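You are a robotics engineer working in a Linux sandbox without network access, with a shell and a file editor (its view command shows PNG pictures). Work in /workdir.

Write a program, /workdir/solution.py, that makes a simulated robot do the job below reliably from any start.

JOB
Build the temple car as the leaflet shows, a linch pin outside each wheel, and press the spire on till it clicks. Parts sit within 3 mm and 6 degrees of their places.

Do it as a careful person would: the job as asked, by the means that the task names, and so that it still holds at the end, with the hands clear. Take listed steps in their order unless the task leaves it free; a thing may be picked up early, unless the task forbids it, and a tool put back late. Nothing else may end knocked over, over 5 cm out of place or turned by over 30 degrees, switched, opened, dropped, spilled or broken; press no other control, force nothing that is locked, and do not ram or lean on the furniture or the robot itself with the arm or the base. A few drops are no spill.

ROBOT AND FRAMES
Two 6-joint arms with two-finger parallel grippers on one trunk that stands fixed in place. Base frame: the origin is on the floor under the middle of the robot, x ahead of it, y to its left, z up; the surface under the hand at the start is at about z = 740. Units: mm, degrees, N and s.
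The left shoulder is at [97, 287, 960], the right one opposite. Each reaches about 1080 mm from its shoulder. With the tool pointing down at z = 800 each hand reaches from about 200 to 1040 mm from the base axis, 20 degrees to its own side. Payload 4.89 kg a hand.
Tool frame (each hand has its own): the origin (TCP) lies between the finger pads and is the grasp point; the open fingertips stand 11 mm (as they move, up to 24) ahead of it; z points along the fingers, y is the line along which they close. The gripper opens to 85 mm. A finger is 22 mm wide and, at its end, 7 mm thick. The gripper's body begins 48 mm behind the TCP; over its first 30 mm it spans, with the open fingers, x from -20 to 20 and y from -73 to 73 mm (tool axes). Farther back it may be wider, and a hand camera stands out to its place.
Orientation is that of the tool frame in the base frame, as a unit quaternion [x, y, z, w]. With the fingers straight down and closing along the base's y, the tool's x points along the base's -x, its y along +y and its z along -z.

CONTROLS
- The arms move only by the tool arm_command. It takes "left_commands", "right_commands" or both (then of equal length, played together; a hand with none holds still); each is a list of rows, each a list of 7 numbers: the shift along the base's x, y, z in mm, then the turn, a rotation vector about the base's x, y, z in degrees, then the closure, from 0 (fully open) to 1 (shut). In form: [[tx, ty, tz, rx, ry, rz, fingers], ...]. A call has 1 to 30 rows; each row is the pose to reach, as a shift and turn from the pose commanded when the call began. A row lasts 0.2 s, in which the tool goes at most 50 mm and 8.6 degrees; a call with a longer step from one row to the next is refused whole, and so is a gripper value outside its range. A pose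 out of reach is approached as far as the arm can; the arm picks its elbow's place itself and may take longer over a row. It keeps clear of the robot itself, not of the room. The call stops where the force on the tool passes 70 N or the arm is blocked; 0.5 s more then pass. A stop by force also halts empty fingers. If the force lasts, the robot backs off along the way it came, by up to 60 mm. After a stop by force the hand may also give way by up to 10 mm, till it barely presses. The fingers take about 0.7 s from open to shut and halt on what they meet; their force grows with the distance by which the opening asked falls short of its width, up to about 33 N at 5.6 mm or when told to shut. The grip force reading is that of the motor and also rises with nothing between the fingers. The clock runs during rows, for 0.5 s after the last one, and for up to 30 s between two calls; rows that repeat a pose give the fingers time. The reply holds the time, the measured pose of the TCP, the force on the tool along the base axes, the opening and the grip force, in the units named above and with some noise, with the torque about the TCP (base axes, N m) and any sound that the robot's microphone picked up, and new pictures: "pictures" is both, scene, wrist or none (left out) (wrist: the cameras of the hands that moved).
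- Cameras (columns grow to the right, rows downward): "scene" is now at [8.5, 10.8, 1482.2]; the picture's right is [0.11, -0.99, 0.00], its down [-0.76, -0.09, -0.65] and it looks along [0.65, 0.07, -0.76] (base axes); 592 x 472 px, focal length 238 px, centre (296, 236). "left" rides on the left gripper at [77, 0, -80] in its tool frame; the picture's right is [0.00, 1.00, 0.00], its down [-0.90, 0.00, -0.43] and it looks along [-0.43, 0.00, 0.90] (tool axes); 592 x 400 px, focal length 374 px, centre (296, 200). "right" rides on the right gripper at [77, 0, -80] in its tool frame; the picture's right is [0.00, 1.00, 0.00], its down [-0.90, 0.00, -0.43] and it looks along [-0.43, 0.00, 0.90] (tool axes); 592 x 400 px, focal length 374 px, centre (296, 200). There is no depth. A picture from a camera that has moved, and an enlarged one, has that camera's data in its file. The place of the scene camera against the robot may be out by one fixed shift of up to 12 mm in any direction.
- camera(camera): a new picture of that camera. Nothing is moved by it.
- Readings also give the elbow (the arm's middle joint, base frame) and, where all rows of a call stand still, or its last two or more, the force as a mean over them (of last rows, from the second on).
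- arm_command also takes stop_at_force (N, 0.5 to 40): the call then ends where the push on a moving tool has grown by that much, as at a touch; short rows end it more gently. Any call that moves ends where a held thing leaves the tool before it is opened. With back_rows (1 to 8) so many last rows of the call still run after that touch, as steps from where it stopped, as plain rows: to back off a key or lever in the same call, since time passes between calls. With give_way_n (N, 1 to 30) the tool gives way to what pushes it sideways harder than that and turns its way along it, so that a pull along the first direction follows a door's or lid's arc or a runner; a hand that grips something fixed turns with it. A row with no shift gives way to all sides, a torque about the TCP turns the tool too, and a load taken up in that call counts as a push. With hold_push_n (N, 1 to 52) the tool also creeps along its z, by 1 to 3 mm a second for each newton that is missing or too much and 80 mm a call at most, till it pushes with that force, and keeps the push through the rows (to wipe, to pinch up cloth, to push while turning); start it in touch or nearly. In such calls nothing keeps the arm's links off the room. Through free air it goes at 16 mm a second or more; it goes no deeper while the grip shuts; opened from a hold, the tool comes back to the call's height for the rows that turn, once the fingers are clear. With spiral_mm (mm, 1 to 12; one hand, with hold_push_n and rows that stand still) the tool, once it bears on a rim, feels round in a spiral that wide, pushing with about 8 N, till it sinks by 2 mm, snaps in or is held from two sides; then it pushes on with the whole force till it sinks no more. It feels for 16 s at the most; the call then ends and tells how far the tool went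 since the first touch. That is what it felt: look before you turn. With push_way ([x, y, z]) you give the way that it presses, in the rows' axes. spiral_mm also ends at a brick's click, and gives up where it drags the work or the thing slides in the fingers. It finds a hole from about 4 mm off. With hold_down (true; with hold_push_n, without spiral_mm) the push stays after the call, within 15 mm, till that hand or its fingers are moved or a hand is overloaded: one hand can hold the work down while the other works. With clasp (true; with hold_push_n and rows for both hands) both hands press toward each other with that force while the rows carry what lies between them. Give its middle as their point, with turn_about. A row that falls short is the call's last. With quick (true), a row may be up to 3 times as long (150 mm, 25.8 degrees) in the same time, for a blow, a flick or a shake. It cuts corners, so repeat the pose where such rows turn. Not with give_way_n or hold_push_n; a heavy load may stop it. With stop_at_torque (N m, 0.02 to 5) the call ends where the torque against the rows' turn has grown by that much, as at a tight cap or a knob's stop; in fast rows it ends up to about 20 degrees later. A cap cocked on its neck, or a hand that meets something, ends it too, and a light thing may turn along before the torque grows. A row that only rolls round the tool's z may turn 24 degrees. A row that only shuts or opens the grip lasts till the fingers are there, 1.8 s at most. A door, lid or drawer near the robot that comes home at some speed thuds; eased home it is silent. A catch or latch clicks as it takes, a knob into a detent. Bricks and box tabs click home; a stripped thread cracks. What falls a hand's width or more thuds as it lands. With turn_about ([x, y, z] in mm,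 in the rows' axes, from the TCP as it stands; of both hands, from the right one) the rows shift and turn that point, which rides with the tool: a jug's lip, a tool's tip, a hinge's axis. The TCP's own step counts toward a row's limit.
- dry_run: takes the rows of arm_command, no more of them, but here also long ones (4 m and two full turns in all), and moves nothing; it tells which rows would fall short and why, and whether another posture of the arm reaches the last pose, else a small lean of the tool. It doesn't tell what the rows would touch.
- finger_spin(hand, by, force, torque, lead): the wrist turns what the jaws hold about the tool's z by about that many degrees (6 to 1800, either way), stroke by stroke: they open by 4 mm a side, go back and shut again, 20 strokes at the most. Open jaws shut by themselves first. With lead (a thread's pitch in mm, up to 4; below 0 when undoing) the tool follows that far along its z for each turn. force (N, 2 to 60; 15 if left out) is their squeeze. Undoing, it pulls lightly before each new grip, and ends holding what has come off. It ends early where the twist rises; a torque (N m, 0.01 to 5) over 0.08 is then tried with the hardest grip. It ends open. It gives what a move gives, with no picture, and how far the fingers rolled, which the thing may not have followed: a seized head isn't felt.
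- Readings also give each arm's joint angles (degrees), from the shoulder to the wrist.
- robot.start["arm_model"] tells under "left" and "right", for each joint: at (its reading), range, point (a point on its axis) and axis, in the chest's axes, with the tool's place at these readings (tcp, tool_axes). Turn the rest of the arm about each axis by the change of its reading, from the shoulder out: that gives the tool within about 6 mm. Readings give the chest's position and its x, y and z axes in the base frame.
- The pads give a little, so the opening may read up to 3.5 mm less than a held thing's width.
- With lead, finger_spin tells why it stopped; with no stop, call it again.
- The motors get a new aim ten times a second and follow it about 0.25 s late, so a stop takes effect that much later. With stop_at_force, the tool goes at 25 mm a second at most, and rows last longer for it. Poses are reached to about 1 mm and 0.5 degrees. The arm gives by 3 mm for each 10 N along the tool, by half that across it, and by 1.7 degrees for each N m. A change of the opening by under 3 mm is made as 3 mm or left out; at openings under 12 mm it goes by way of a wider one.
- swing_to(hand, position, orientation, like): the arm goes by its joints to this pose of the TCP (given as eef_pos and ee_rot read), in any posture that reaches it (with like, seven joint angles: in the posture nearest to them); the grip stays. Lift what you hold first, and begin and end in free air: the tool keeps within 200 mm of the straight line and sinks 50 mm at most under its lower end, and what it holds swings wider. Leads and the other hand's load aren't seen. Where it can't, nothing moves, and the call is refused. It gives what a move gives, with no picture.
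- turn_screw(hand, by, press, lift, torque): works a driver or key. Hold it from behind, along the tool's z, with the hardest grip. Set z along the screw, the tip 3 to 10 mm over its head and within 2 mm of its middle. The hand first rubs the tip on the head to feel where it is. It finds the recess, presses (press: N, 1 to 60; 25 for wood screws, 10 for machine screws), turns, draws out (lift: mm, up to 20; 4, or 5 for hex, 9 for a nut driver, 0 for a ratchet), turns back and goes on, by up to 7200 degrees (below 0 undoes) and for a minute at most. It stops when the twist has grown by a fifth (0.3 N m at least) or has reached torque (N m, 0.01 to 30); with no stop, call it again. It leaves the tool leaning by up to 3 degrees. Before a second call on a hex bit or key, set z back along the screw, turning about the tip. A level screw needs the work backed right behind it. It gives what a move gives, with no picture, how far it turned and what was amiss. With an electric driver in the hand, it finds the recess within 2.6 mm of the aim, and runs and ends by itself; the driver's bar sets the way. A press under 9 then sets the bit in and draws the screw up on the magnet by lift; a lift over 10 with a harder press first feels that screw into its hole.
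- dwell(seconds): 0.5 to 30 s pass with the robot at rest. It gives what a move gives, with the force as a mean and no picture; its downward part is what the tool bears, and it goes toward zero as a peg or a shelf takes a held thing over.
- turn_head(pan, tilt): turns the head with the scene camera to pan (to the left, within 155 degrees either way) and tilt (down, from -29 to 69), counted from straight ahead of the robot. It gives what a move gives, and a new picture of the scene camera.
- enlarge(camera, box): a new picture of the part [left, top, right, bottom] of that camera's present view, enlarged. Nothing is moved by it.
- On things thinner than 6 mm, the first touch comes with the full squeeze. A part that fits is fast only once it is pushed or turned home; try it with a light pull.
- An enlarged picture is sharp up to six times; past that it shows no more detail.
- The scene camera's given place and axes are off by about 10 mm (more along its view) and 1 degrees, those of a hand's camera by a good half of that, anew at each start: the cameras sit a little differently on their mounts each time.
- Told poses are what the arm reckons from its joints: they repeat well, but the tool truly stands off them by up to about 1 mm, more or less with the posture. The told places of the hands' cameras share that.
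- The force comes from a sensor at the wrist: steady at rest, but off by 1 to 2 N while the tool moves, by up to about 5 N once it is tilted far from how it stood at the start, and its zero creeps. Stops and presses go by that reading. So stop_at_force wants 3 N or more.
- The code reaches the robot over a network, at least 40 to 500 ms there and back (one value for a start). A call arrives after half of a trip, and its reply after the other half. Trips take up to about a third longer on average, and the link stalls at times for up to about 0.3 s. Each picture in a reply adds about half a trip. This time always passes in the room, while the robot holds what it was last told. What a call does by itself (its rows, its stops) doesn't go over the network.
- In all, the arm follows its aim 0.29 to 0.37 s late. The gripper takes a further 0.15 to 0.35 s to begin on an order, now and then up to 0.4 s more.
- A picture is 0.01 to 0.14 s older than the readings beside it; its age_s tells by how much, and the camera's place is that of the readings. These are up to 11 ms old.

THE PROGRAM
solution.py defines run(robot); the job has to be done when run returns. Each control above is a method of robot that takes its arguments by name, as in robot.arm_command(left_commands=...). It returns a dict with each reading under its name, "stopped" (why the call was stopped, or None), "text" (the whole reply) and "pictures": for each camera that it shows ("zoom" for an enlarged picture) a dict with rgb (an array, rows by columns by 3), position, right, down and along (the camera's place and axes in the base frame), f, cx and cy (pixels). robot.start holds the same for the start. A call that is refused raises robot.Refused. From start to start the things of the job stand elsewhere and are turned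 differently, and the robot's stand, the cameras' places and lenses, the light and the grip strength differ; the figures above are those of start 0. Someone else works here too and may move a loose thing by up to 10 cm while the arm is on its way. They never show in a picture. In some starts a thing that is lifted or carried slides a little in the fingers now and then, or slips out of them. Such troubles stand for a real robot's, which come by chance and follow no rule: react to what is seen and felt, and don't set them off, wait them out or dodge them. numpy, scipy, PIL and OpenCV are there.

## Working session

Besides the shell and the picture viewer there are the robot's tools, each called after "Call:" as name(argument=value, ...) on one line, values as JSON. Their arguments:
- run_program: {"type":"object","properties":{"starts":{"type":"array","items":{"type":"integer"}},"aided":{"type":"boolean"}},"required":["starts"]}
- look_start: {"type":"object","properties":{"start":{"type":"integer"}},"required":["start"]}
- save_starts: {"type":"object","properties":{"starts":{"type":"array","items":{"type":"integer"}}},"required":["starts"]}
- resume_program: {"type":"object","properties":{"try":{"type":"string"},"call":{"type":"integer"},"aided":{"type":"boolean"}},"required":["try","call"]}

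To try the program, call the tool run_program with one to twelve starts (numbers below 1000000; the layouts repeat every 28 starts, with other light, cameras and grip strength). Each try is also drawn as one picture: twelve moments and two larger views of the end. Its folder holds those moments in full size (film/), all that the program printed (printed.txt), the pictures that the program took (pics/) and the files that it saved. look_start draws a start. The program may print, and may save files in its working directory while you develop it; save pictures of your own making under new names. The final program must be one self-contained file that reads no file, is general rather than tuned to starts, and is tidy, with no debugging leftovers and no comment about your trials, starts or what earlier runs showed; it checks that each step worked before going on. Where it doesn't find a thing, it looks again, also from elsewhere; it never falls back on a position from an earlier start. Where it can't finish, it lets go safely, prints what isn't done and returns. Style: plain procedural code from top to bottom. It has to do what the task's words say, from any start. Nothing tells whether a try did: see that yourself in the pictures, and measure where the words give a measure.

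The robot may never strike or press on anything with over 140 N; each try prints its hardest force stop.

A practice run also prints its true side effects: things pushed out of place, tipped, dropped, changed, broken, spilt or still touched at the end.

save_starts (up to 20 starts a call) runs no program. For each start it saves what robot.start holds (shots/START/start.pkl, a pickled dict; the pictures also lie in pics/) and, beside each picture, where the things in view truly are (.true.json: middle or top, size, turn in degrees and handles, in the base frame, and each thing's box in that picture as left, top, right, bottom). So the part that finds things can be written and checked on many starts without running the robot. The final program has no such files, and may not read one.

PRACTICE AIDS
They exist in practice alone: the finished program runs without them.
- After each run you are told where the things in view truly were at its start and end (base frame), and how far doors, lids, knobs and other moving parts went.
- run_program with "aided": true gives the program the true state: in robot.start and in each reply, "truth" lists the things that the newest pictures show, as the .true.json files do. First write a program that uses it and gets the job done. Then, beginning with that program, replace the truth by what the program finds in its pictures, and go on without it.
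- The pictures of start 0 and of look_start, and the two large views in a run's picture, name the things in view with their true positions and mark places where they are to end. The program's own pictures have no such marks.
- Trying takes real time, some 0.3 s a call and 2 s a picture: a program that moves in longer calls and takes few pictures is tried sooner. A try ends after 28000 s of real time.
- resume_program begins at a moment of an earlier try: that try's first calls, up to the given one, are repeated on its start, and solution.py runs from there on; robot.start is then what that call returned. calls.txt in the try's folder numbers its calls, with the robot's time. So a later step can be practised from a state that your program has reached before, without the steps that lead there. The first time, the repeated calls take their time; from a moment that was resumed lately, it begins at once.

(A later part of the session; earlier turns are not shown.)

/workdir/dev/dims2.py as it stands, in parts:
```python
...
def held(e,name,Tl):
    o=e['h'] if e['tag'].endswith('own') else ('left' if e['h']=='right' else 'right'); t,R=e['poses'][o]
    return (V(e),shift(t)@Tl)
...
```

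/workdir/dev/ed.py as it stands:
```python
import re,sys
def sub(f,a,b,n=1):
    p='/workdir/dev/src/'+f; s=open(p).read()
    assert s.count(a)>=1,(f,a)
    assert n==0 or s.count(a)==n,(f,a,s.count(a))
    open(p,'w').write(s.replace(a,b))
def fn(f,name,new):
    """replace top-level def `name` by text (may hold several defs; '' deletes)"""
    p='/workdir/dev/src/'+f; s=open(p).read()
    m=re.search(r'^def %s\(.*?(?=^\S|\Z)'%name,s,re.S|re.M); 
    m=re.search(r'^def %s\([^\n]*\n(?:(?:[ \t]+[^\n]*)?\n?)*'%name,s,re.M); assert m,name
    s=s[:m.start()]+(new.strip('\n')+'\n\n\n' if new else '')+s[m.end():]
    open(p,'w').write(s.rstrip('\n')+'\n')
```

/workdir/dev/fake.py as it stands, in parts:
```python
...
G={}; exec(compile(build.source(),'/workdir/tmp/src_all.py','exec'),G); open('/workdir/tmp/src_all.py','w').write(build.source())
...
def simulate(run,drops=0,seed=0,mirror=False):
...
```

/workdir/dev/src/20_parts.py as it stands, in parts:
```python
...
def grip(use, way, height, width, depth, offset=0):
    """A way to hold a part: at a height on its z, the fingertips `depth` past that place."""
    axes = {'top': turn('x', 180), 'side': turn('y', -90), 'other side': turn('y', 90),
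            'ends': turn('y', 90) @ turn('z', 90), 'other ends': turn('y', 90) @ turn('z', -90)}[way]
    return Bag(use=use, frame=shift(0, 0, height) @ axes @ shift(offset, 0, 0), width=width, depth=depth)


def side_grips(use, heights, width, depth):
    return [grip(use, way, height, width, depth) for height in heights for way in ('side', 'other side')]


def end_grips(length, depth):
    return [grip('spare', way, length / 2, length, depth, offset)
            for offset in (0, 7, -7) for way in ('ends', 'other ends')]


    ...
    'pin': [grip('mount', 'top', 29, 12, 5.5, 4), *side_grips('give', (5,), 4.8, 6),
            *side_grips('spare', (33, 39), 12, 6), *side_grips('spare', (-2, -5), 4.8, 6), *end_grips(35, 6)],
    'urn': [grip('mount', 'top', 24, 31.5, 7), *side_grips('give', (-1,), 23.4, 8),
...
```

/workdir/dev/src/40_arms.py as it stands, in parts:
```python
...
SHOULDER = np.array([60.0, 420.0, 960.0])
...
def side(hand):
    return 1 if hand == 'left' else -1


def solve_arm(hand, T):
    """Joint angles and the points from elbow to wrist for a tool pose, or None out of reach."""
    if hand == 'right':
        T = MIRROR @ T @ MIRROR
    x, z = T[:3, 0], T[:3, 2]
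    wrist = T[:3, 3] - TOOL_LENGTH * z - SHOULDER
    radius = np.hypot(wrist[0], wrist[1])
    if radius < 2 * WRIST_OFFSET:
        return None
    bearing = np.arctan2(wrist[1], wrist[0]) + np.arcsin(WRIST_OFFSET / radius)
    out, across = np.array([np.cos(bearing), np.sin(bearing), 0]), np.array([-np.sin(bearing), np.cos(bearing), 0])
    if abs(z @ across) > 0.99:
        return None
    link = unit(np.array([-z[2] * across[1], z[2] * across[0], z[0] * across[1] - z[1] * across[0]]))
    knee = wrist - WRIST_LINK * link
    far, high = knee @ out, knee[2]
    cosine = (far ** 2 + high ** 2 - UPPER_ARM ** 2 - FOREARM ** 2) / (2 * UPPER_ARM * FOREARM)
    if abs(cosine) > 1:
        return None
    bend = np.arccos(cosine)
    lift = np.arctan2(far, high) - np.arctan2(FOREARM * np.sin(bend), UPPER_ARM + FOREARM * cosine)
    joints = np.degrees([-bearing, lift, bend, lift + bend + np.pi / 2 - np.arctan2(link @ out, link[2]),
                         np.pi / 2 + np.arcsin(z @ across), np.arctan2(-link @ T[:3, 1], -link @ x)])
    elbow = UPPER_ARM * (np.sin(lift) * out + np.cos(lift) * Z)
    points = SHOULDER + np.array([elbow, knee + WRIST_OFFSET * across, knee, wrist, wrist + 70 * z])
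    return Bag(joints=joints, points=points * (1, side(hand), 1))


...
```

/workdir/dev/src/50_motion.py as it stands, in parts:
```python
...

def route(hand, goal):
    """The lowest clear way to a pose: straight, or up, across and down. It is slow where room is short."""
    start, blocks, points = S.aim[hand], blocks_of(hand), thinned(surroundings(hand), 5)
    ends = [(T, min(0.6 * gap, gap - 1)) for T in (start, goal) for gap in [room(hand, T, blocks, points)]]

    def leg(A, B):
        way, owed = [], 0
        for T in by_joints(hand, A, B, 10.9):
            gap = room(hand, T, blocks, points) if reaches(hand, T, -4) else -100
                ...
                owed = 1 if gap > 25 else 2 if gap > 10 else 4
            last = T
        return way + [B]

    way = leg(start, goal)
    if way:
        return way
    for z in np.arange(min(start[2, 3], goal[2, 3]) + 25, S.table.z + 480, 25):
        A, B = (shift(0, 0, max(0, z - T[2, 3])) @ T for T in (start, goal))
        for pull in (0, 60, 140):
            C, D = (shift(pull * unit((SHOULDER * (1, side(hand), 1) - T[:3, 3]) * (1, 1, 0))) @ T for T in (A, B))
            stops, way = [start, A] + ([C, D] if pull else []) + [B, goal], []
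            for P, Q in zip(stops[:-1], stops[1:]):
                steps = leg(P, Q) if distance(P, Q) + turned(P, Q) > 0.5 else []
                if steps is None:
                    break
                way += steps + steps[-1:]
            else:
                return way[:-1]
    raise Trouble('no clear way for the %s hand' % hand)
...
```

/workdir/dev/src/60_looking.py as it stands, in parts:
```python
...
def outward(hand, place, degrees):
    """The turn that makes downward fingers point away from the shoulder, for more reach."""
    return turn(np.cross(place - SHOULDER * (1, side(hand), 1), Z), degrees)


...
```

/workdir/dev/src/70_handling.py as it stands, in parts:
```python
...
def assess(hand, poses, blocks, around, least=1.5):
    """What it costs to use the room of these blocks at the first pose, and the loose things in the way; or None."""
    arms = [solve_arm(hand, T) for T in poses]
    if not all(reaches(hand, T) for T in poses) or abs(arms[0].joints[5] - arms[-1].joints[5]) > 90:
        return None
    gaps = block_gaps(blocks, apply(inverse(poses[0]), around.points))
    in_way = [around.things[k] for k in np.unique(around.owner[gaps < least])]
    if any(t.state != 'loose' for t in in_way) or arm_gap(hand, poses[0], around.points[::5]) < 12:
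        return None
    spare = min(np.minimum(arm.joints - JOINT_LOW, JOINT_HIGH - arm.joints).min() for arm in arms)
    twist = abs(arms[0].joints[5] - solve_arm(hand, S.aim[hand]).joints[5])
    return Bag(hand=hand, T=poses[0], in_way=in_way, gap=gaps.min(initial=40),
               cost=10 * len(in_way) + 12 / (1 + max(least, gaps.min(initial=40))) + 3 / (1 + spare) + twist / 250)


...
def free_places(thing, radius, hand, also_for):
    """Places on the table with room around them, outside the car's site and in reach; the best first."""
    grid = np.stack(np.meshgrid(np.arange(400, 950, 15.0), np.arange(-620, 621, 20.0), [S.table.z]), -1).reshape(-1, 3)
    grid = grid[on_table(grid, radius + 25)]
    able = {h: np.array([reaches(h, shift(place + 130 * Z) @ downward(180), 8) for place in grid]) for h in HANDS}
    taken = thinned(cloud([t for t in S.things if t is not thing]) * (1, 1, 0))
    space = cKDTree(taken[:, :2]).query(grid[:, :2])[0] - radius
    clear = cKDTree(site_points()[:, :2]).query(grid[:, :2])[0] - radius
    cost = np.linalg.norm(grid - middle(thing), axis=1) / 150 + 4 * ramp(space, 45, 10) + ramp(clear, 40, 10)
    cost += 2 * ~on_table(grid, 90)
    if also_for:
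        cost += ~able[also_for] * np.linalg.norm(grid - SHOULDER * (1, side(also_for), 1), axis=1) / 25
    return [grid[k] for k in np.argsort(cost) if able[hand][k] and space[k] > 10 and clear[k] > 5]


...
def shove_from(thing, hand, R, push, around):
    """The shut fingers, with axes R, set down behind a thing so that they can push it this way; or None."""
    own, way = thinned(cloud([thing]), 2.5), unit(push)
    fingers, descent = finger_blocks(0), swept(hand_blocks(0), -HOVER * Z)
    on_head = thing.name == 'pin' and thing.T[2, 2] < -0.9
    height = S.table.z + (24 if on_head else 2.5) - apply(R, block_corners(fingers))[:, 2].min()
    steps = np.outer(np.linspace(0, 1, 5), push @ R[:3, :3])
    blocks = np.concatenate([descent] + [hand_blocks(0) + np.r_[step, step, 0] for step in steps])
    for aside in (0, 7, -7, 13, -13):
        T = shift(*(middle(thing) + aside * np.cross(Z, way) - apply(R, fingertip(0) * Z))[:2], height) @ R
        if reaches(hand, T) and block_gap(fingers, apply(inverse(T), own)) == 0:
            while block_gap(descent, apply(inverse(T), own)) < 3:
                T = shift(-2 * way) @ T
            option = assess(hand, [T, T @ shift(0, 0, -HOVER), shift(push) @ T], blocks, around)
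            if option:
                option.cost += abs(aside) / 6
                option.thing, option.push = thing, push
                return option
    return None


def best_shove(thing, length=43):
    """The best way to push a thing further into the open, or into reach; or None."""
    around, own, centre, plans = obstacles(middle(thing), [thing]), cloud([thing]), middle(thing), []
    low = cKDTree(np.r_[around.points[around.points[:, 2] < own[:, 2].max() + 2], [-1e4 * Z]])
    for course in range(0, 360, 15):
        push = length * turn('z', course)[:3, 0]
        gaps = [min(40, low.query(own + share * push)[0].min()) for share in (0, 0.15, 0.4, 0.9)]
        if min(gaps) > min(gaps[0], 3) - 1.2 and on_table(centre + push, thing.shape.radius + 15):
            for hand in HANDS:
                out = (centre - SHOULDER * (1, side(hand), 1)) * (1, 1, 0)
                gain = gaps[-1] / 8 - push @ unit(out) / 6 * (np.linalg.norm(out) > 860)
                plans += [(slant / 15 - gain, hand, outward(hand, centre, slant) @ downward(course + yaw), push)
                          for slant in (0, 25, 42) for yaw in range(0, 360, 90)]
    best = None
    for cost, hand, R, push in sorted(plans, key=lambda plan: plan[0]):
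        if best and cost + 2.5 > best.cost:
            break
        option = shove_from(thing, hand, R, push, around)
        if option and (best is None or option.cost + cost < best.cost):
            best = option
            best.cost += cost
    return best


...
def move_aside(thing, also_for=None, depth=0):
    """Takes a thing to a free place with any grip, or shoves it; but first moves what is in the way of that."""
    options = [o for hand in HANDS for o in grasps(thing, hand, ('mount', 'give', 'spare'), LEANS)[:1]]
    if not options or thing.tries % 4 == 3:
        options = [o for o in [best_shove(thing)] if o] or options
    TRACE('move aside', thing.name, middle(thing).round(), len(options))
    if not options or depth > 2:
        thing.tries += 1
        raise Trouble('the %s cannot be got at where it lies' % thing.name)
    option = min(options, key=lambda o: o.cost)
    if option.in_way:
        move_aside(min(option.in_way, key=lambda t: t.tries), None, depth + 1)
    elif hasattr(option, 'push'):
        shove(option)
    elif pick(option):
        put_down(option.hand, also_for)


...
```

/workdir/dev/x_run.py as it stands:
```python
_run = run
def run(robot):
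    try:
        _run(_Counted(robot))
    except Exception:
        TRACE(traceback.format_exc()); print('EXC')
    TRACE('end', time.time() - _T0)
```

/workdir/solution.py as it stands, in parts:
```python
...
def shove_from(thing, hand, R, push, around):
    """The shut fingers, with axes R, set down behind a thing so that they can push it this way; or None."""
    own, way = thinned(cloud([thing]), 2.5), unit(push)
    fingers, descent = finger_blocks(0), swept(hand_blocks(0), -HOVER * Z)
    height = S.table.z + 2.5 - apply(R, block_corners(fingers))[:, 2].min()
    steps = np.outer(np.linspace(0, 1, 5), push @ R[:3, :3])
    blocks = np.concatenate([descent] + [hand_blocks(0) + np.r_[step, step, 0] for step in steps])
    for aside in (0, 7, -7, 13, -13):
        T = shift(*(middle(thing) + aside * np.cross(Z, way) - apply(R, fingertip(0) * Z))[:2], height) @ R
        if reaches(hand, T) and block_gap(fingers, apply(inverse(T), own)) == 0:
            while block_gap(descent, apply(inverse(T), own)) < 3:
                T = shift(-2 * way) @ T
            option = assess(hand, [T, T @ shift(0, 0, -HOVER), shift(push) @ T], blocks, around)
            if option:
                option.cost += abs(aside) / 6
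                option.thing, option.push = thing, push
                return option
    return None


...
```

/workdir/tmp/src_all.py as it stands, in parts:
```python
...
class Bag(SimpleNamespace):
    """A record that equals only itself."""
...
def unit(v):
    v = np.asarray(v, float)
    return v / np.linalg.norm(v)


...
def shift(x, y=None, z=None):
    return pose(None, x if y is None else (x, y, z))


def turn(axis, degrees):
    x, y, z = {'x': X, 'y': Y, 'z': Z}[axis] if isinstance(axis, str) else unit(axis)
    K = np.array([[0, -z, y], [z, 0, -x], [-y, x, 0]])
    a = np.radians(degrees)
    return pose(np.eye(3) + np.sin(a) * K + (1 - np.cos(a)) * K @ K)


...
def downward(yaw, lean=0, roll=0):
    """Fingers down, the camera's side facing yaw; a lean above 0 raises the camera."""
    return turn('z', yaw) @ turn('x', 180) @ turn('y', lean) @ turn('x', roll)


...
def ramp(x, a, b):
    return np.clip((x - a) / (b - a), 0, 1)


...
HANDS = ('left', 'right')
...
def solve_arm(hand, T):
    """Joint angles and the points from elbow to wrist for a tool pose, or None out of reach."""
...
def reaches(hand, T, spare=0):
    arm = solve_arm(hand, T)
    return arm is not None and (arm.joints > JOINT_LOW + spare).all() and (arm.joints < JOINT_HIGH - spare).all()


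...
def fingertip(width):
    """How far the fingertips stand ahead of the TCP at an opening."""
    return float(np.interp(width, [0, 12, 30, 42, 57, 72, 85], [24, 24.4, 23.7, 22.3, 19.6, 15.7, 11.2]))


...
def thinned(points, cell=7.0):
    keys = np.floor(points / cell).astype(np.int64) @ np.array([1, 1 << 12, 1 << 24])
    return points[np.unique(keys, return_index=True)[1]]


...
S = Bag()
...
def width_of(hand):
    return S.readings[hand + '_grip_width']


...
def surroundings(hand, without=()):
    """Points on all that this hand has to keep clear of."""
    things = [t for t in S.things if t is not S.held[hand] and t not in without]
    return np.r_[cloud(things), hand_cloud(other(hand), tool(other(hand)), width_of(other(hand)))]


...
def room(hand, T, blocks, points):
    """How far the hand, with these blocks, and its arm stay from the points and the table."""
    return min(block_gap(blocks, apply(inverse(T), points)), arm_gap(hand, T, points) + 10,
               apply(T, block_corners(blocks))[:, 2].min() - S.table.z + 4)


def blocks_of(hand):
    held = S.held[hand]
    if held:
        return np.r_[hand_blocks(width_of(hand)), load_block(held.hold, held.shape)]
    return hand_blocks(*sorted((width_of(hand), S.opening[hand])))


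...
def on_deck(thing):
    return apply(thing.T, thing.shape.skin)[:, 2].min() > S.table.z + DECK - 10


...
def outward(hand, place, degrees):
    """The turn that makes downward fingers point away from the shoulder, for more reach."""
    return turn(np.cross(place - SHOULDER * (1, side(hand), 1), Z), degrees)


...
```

```bash
cd /workdir/dev; python3 - <<'E'
from ed import *
sub('70_handling.py',"""    on_head = thing.name == 'pin' and thing.T[2, 2] < -0.9
    height = S.table.z + (24 if on_head else 2.5) - apply""","""    height = S.table.z + 2.5 - apply""")
sub('20_parts.py',"axes = {'top': turn('x', 180), 'side'","axes = {'top': turn('x', 180), 'bottom': np.eye(4), 'side'")
sub('20_parts.py',"*side_grips('spare', (-2, -5), 4.8, 6), *end_grips(35, 6)],","*side_grips('spare', (-2, -5), 4.8, 6), *end_grips(35, 6),\n            grip('spare', 'bottom', 7, 4.8, 6)],")
sub('70_handling.py',"""                plans += [(slant / 15 - gain, hand, outward(hand, centre, slant) @ downward(course + yaw), push)
                          for slant in (0, 25, 42) for yaw in range(0, 360, 90)]
    best = None
    for cost, hand, R, push in sorted(plans, key=lambda plan: plan[0]):
""","""                plans += [(slant / 15 - gain, hand, R, push) for slant in (0, 25, 42) for yaw in range(0, 360, 90)
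                          for R in [outward(hand, centre, slant) @ downward(course + yaw)]
                          if reaches(hand, shift(centre - push / 3) @ R @ shift(0, 0, -fingertip(0)))]
    best = None
    for cost, hand, R, push in sorted(plans, key=lambda plan: plan[0])[thing.tries % 3::3]:
""")
sub('70_handling.py',"    if not options or thing.tries % 4 == 3:","    if (not options or thing.tries % 4 == 3) and not on_deck(thing):")
E
export OMP_NUM_THREADS=1 OPENBLAS_NUM_THREADS=1; (timeout 400 python3 fake.py 014_start8 0.006 2 > ../tmp/a.txt 2>&1 & timeout 400 python3 fake.py 015_start6,014_start3; wait) | cat - ../tmp/a.txt | sed 's/TROUBLE:the held thing left the tool; //g'; python3 build.py x_trace.py x_run.py
```

```text
015_start6 0  802s robot 294 calls 58s cpu | move aside:wheel; slid:True*2; move aside:wheel; move aside:pin*2; shove:pin; move aside:pin; move aside:spire; The temple car is built and its spire has clicked.
014_start3 0  738s robot 266 calls 76s cpu | slid:True; move aside:pin*3; The temple car is built and its spire has clicked.
014_start8 2  756s robot 263 calls 92s cpu | move aside:wheel; DROP:wheel 90 ; move aside:pin; DROP:pin 180 ; move aside:pin; DROP:pin 180 deck; move aside:pin; DROP:canopy 0 ; TROUBLE:no clear way for the right hand*9; Not done: a red tier is not mounted; a yellow tier is not mounted; a spire is not mounted;
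2411 lines
```

```bash
cd /workdir/dev; grep -B7 -m1 'no clear way' ../tmp/fake_014_start8_2.log | cut -c1-160; cat > t17.py <<'E'
from fake import *
import fake
r0=G['route']; calls=[]
def route(hand,goal):
    try: return r0(hand,goal)
    except Trouble:
        pickle.dump((hand,goal,S.aim,S.opening,{h:width_of(h) for h in HANDS},[(t.name,t.T,t.state) for t in S.things],S.held[hand] and S.held[hand].hold),open('/workdir/tmp/r.pkl','wb'))
        print(hand,S.aim[hand][:3,3],goal[:3,3],solve_arm(hand,S.aim[hand]).joints,solve_arm(hand,goal).joints,[f.name for f in traceback.extract_stack()[-5:]], S.held[hand] and S.held[hand].name)
        b,p=blocks_of(hand),thinned(surroundings(hand),5); print([room(hand,T,b,p) for T in (S.aim[hand],goal)],[(z,reaches(hand,shift(0,0,z)@goal,-4),round(room(hand,shift(0,0,z)@goal,b,p),1)) for z in range(0,200,20)])
        raise SystemExit
G['route']=route
simulate('014_start8',0.006,2)
E
python3 t17.py
```

```text
   718 mount right canopy 13 gap 40.0 yaw -107.03562892703795
   723 insert canopy (0, 0) met False out 0.0 at [0. 0.] F [0. 0. 0.]
   726 == step green tier
   729 pick right green tier [ 883.8 -437.7  752.2] mount gap 40.0 open 63 yaw -135.00000255368496 slant 0.0002014236422250894
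   742 mount right green tier 14 gap 32.02125905599181 yaw -107.0356289270379
   749 insert green tier (0, 0) met False out 4.0 at [-0.  0.] F [0. 0. 0.]
   752 == step red tier
   752 TROUBLE no clear way for the right hand
right [ 779.3  -57.8 1028.9] [609.3 350.6 859.3] [ 17.2  45.3  42.9  88.2  90.  -55.8] [  47.6   68.    29.5  111.8   94.5 -163. ] ['next_step', 'fetch', 'pick', 'travel', 'route'] None
[24.166394680290885, 40.0] [(0, np.True_, 40.0), (20, np.True_, 40.0), (40, np.True_, 40.0), (60, np.True_, 40.0), (80, np.True_, 40.0), (100, np.True_, 40.0), (120, np.False_, 40.0), (140, False, -90.0), (160, False, -90.0), (180, False, -90.0)]
```

```bash
cd /workdir/dev; python3 - <<'E'
from ed import *
sub('50_motion.py',"""        A, B = (shift(0, 0, max(0, z - T[2, 3])) @ T for T in (start, goal))
        for pull in (0, 60, 140):
            C, D = (shift(pull * unit((SHOULDER * (1, side(hand), 1) - T[:3, 3]) * (1, 1, 0))) @ T for T in (A, B))
""","""        A, B = (raised(hand, T, z) for T in (start, goal))
        for pull in (0, 60, 140):
            C, D = (raised(hand, shift(pull * unit((shoulder(hand) - T[:3, 3]) * (1, 1, 0))) @ T, z) for T in (A, B))
""")
sub('50_motion.py',"def route(hand, goal):",'''def raised(hand, T, z):
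    """The pose straight above T at this height, or as high as the arm reaches."""
    poses = (shift(0, 0, rise) @ T for rise in np.arange(z - T[2, 3], 0, -10))
    return next((P for P in poses if reaches(hand, P, -2)), T)


def route(hand, goal):''')
sub('40_arms.py',"def solve_arm(",'''def shoulder(hand):
    return SHOULDER * (1, side(hand), 1)


def solve_arm(''')
sub('60_looking.py',"place - SHOULDER * (1, side(hand), 1)","place - shoulder(hand)")
sub('70_handling.py',"grid - SHOULDER * (1, side(also_for), 1)","grid - shoulder(also_for)")
sub('70_handling.py',"centre - SHOULDER * (1, side(hand), 1)","centre - shoulder(hand)")
sub('70_handling.py',"""    return Bag(hand=hand, T=poses[0], in_way=in_way, gap=gaps.min(initial=40),
               cost=10 * len(in_way) + 12 / (1 + max(least, gaps.min(initial=40))) + 3 / (1 + spare) + twist / 250)""","""    gap, stretch = gaps.min(initial=40), ramp(arms[0].joints[2], 60, 15)
    return Bag(hand=hand, T=poses[0], in_way=in_way, gap=gap,
               cost=10 * len(in_way) + 12 / (1 + max(least, gap)) + 3 / (1 + spare) + stretch + twist / 250)""")
E
grep -n 'SHOULDER' src/*.py | cut -c1-120
export OMP_NUM_THREADS=1 OPENBLAS_NUM_THREADS=1; (timeout 400 python3 fake.py 014_start8 0.006 2 > ../tmp/a.txt 2>&1 & timeout 400 python3 fake.py 015_start6,014_start7; wait) | cat - ../tmp/a.txt | sed 's/TROUBLE:the held thing left the tool; //g'; python3 build.py x_trace.py x_run.py
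```

```text
src/40_arms.py:4:SHOULDER = np.array([60.0, 420.0, 960.0])
src/40_arms.py:22:    return SHOULDER * (1, side(hand), 1)
src/40_arms.py:30:    wrist = T[:3, 3] - TOOL_LENGTH * z - SHOULDER
src/40_arms.py:49:    points = SHOULDER + np.array([elbow, knee + WRIST_OFFSET * across, knee, wrist, wrist + 70 * z])
015_start6 0  802s robot 293 calls 58s cpu | move aside:wheel; slid:True*2; move aside:wheel; move aside:pin*2; shove:pin; move aside:pin; move aside:spire; The temple car is built and its spire has clicked.
014_start7 0  808s robot 298 calls 81s cpu | move aside:wheel; slid:True; move aside:pin*5; shove:pin; move aside:pin; The temple car is built and its spire has clicked.
014_start8 2  660s robot 233 calls 75s cpu | hing left the tool; move aside:pin; DROP:pin 180 ; move aside:pin; DROP:pillar 90 ; DROP:pillar 0 deck; move aside:pillar; TROUBLE:the pillar cannot be got at where it lies; move aside:pillar; TROUBLE:the pillar cannot be got at where it lies; move aside:pillar; TROUBLE:the pillar cannot be got at where it lies; move aside:pillar; TROUBLE:the pillar cannot be got at where it lies; move aside:pillar; TROUBLE:the pillar cannot be got at where it lies; move aside:pillar; TROUBLE:the pillar cannot be got at where it lies; move aside:pillar; TROUBLE:the pillar cannot be got at where it lies; move aside:pillar; TROUBLE:the pillar cannot be got at where it lies; move aside:pillar; TROUBLE:the pillar cannot be got at where it lies; Not done: a canopy is not mounted; a green tier is not mounted; a red tier is not mounted;
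2422 lines
```

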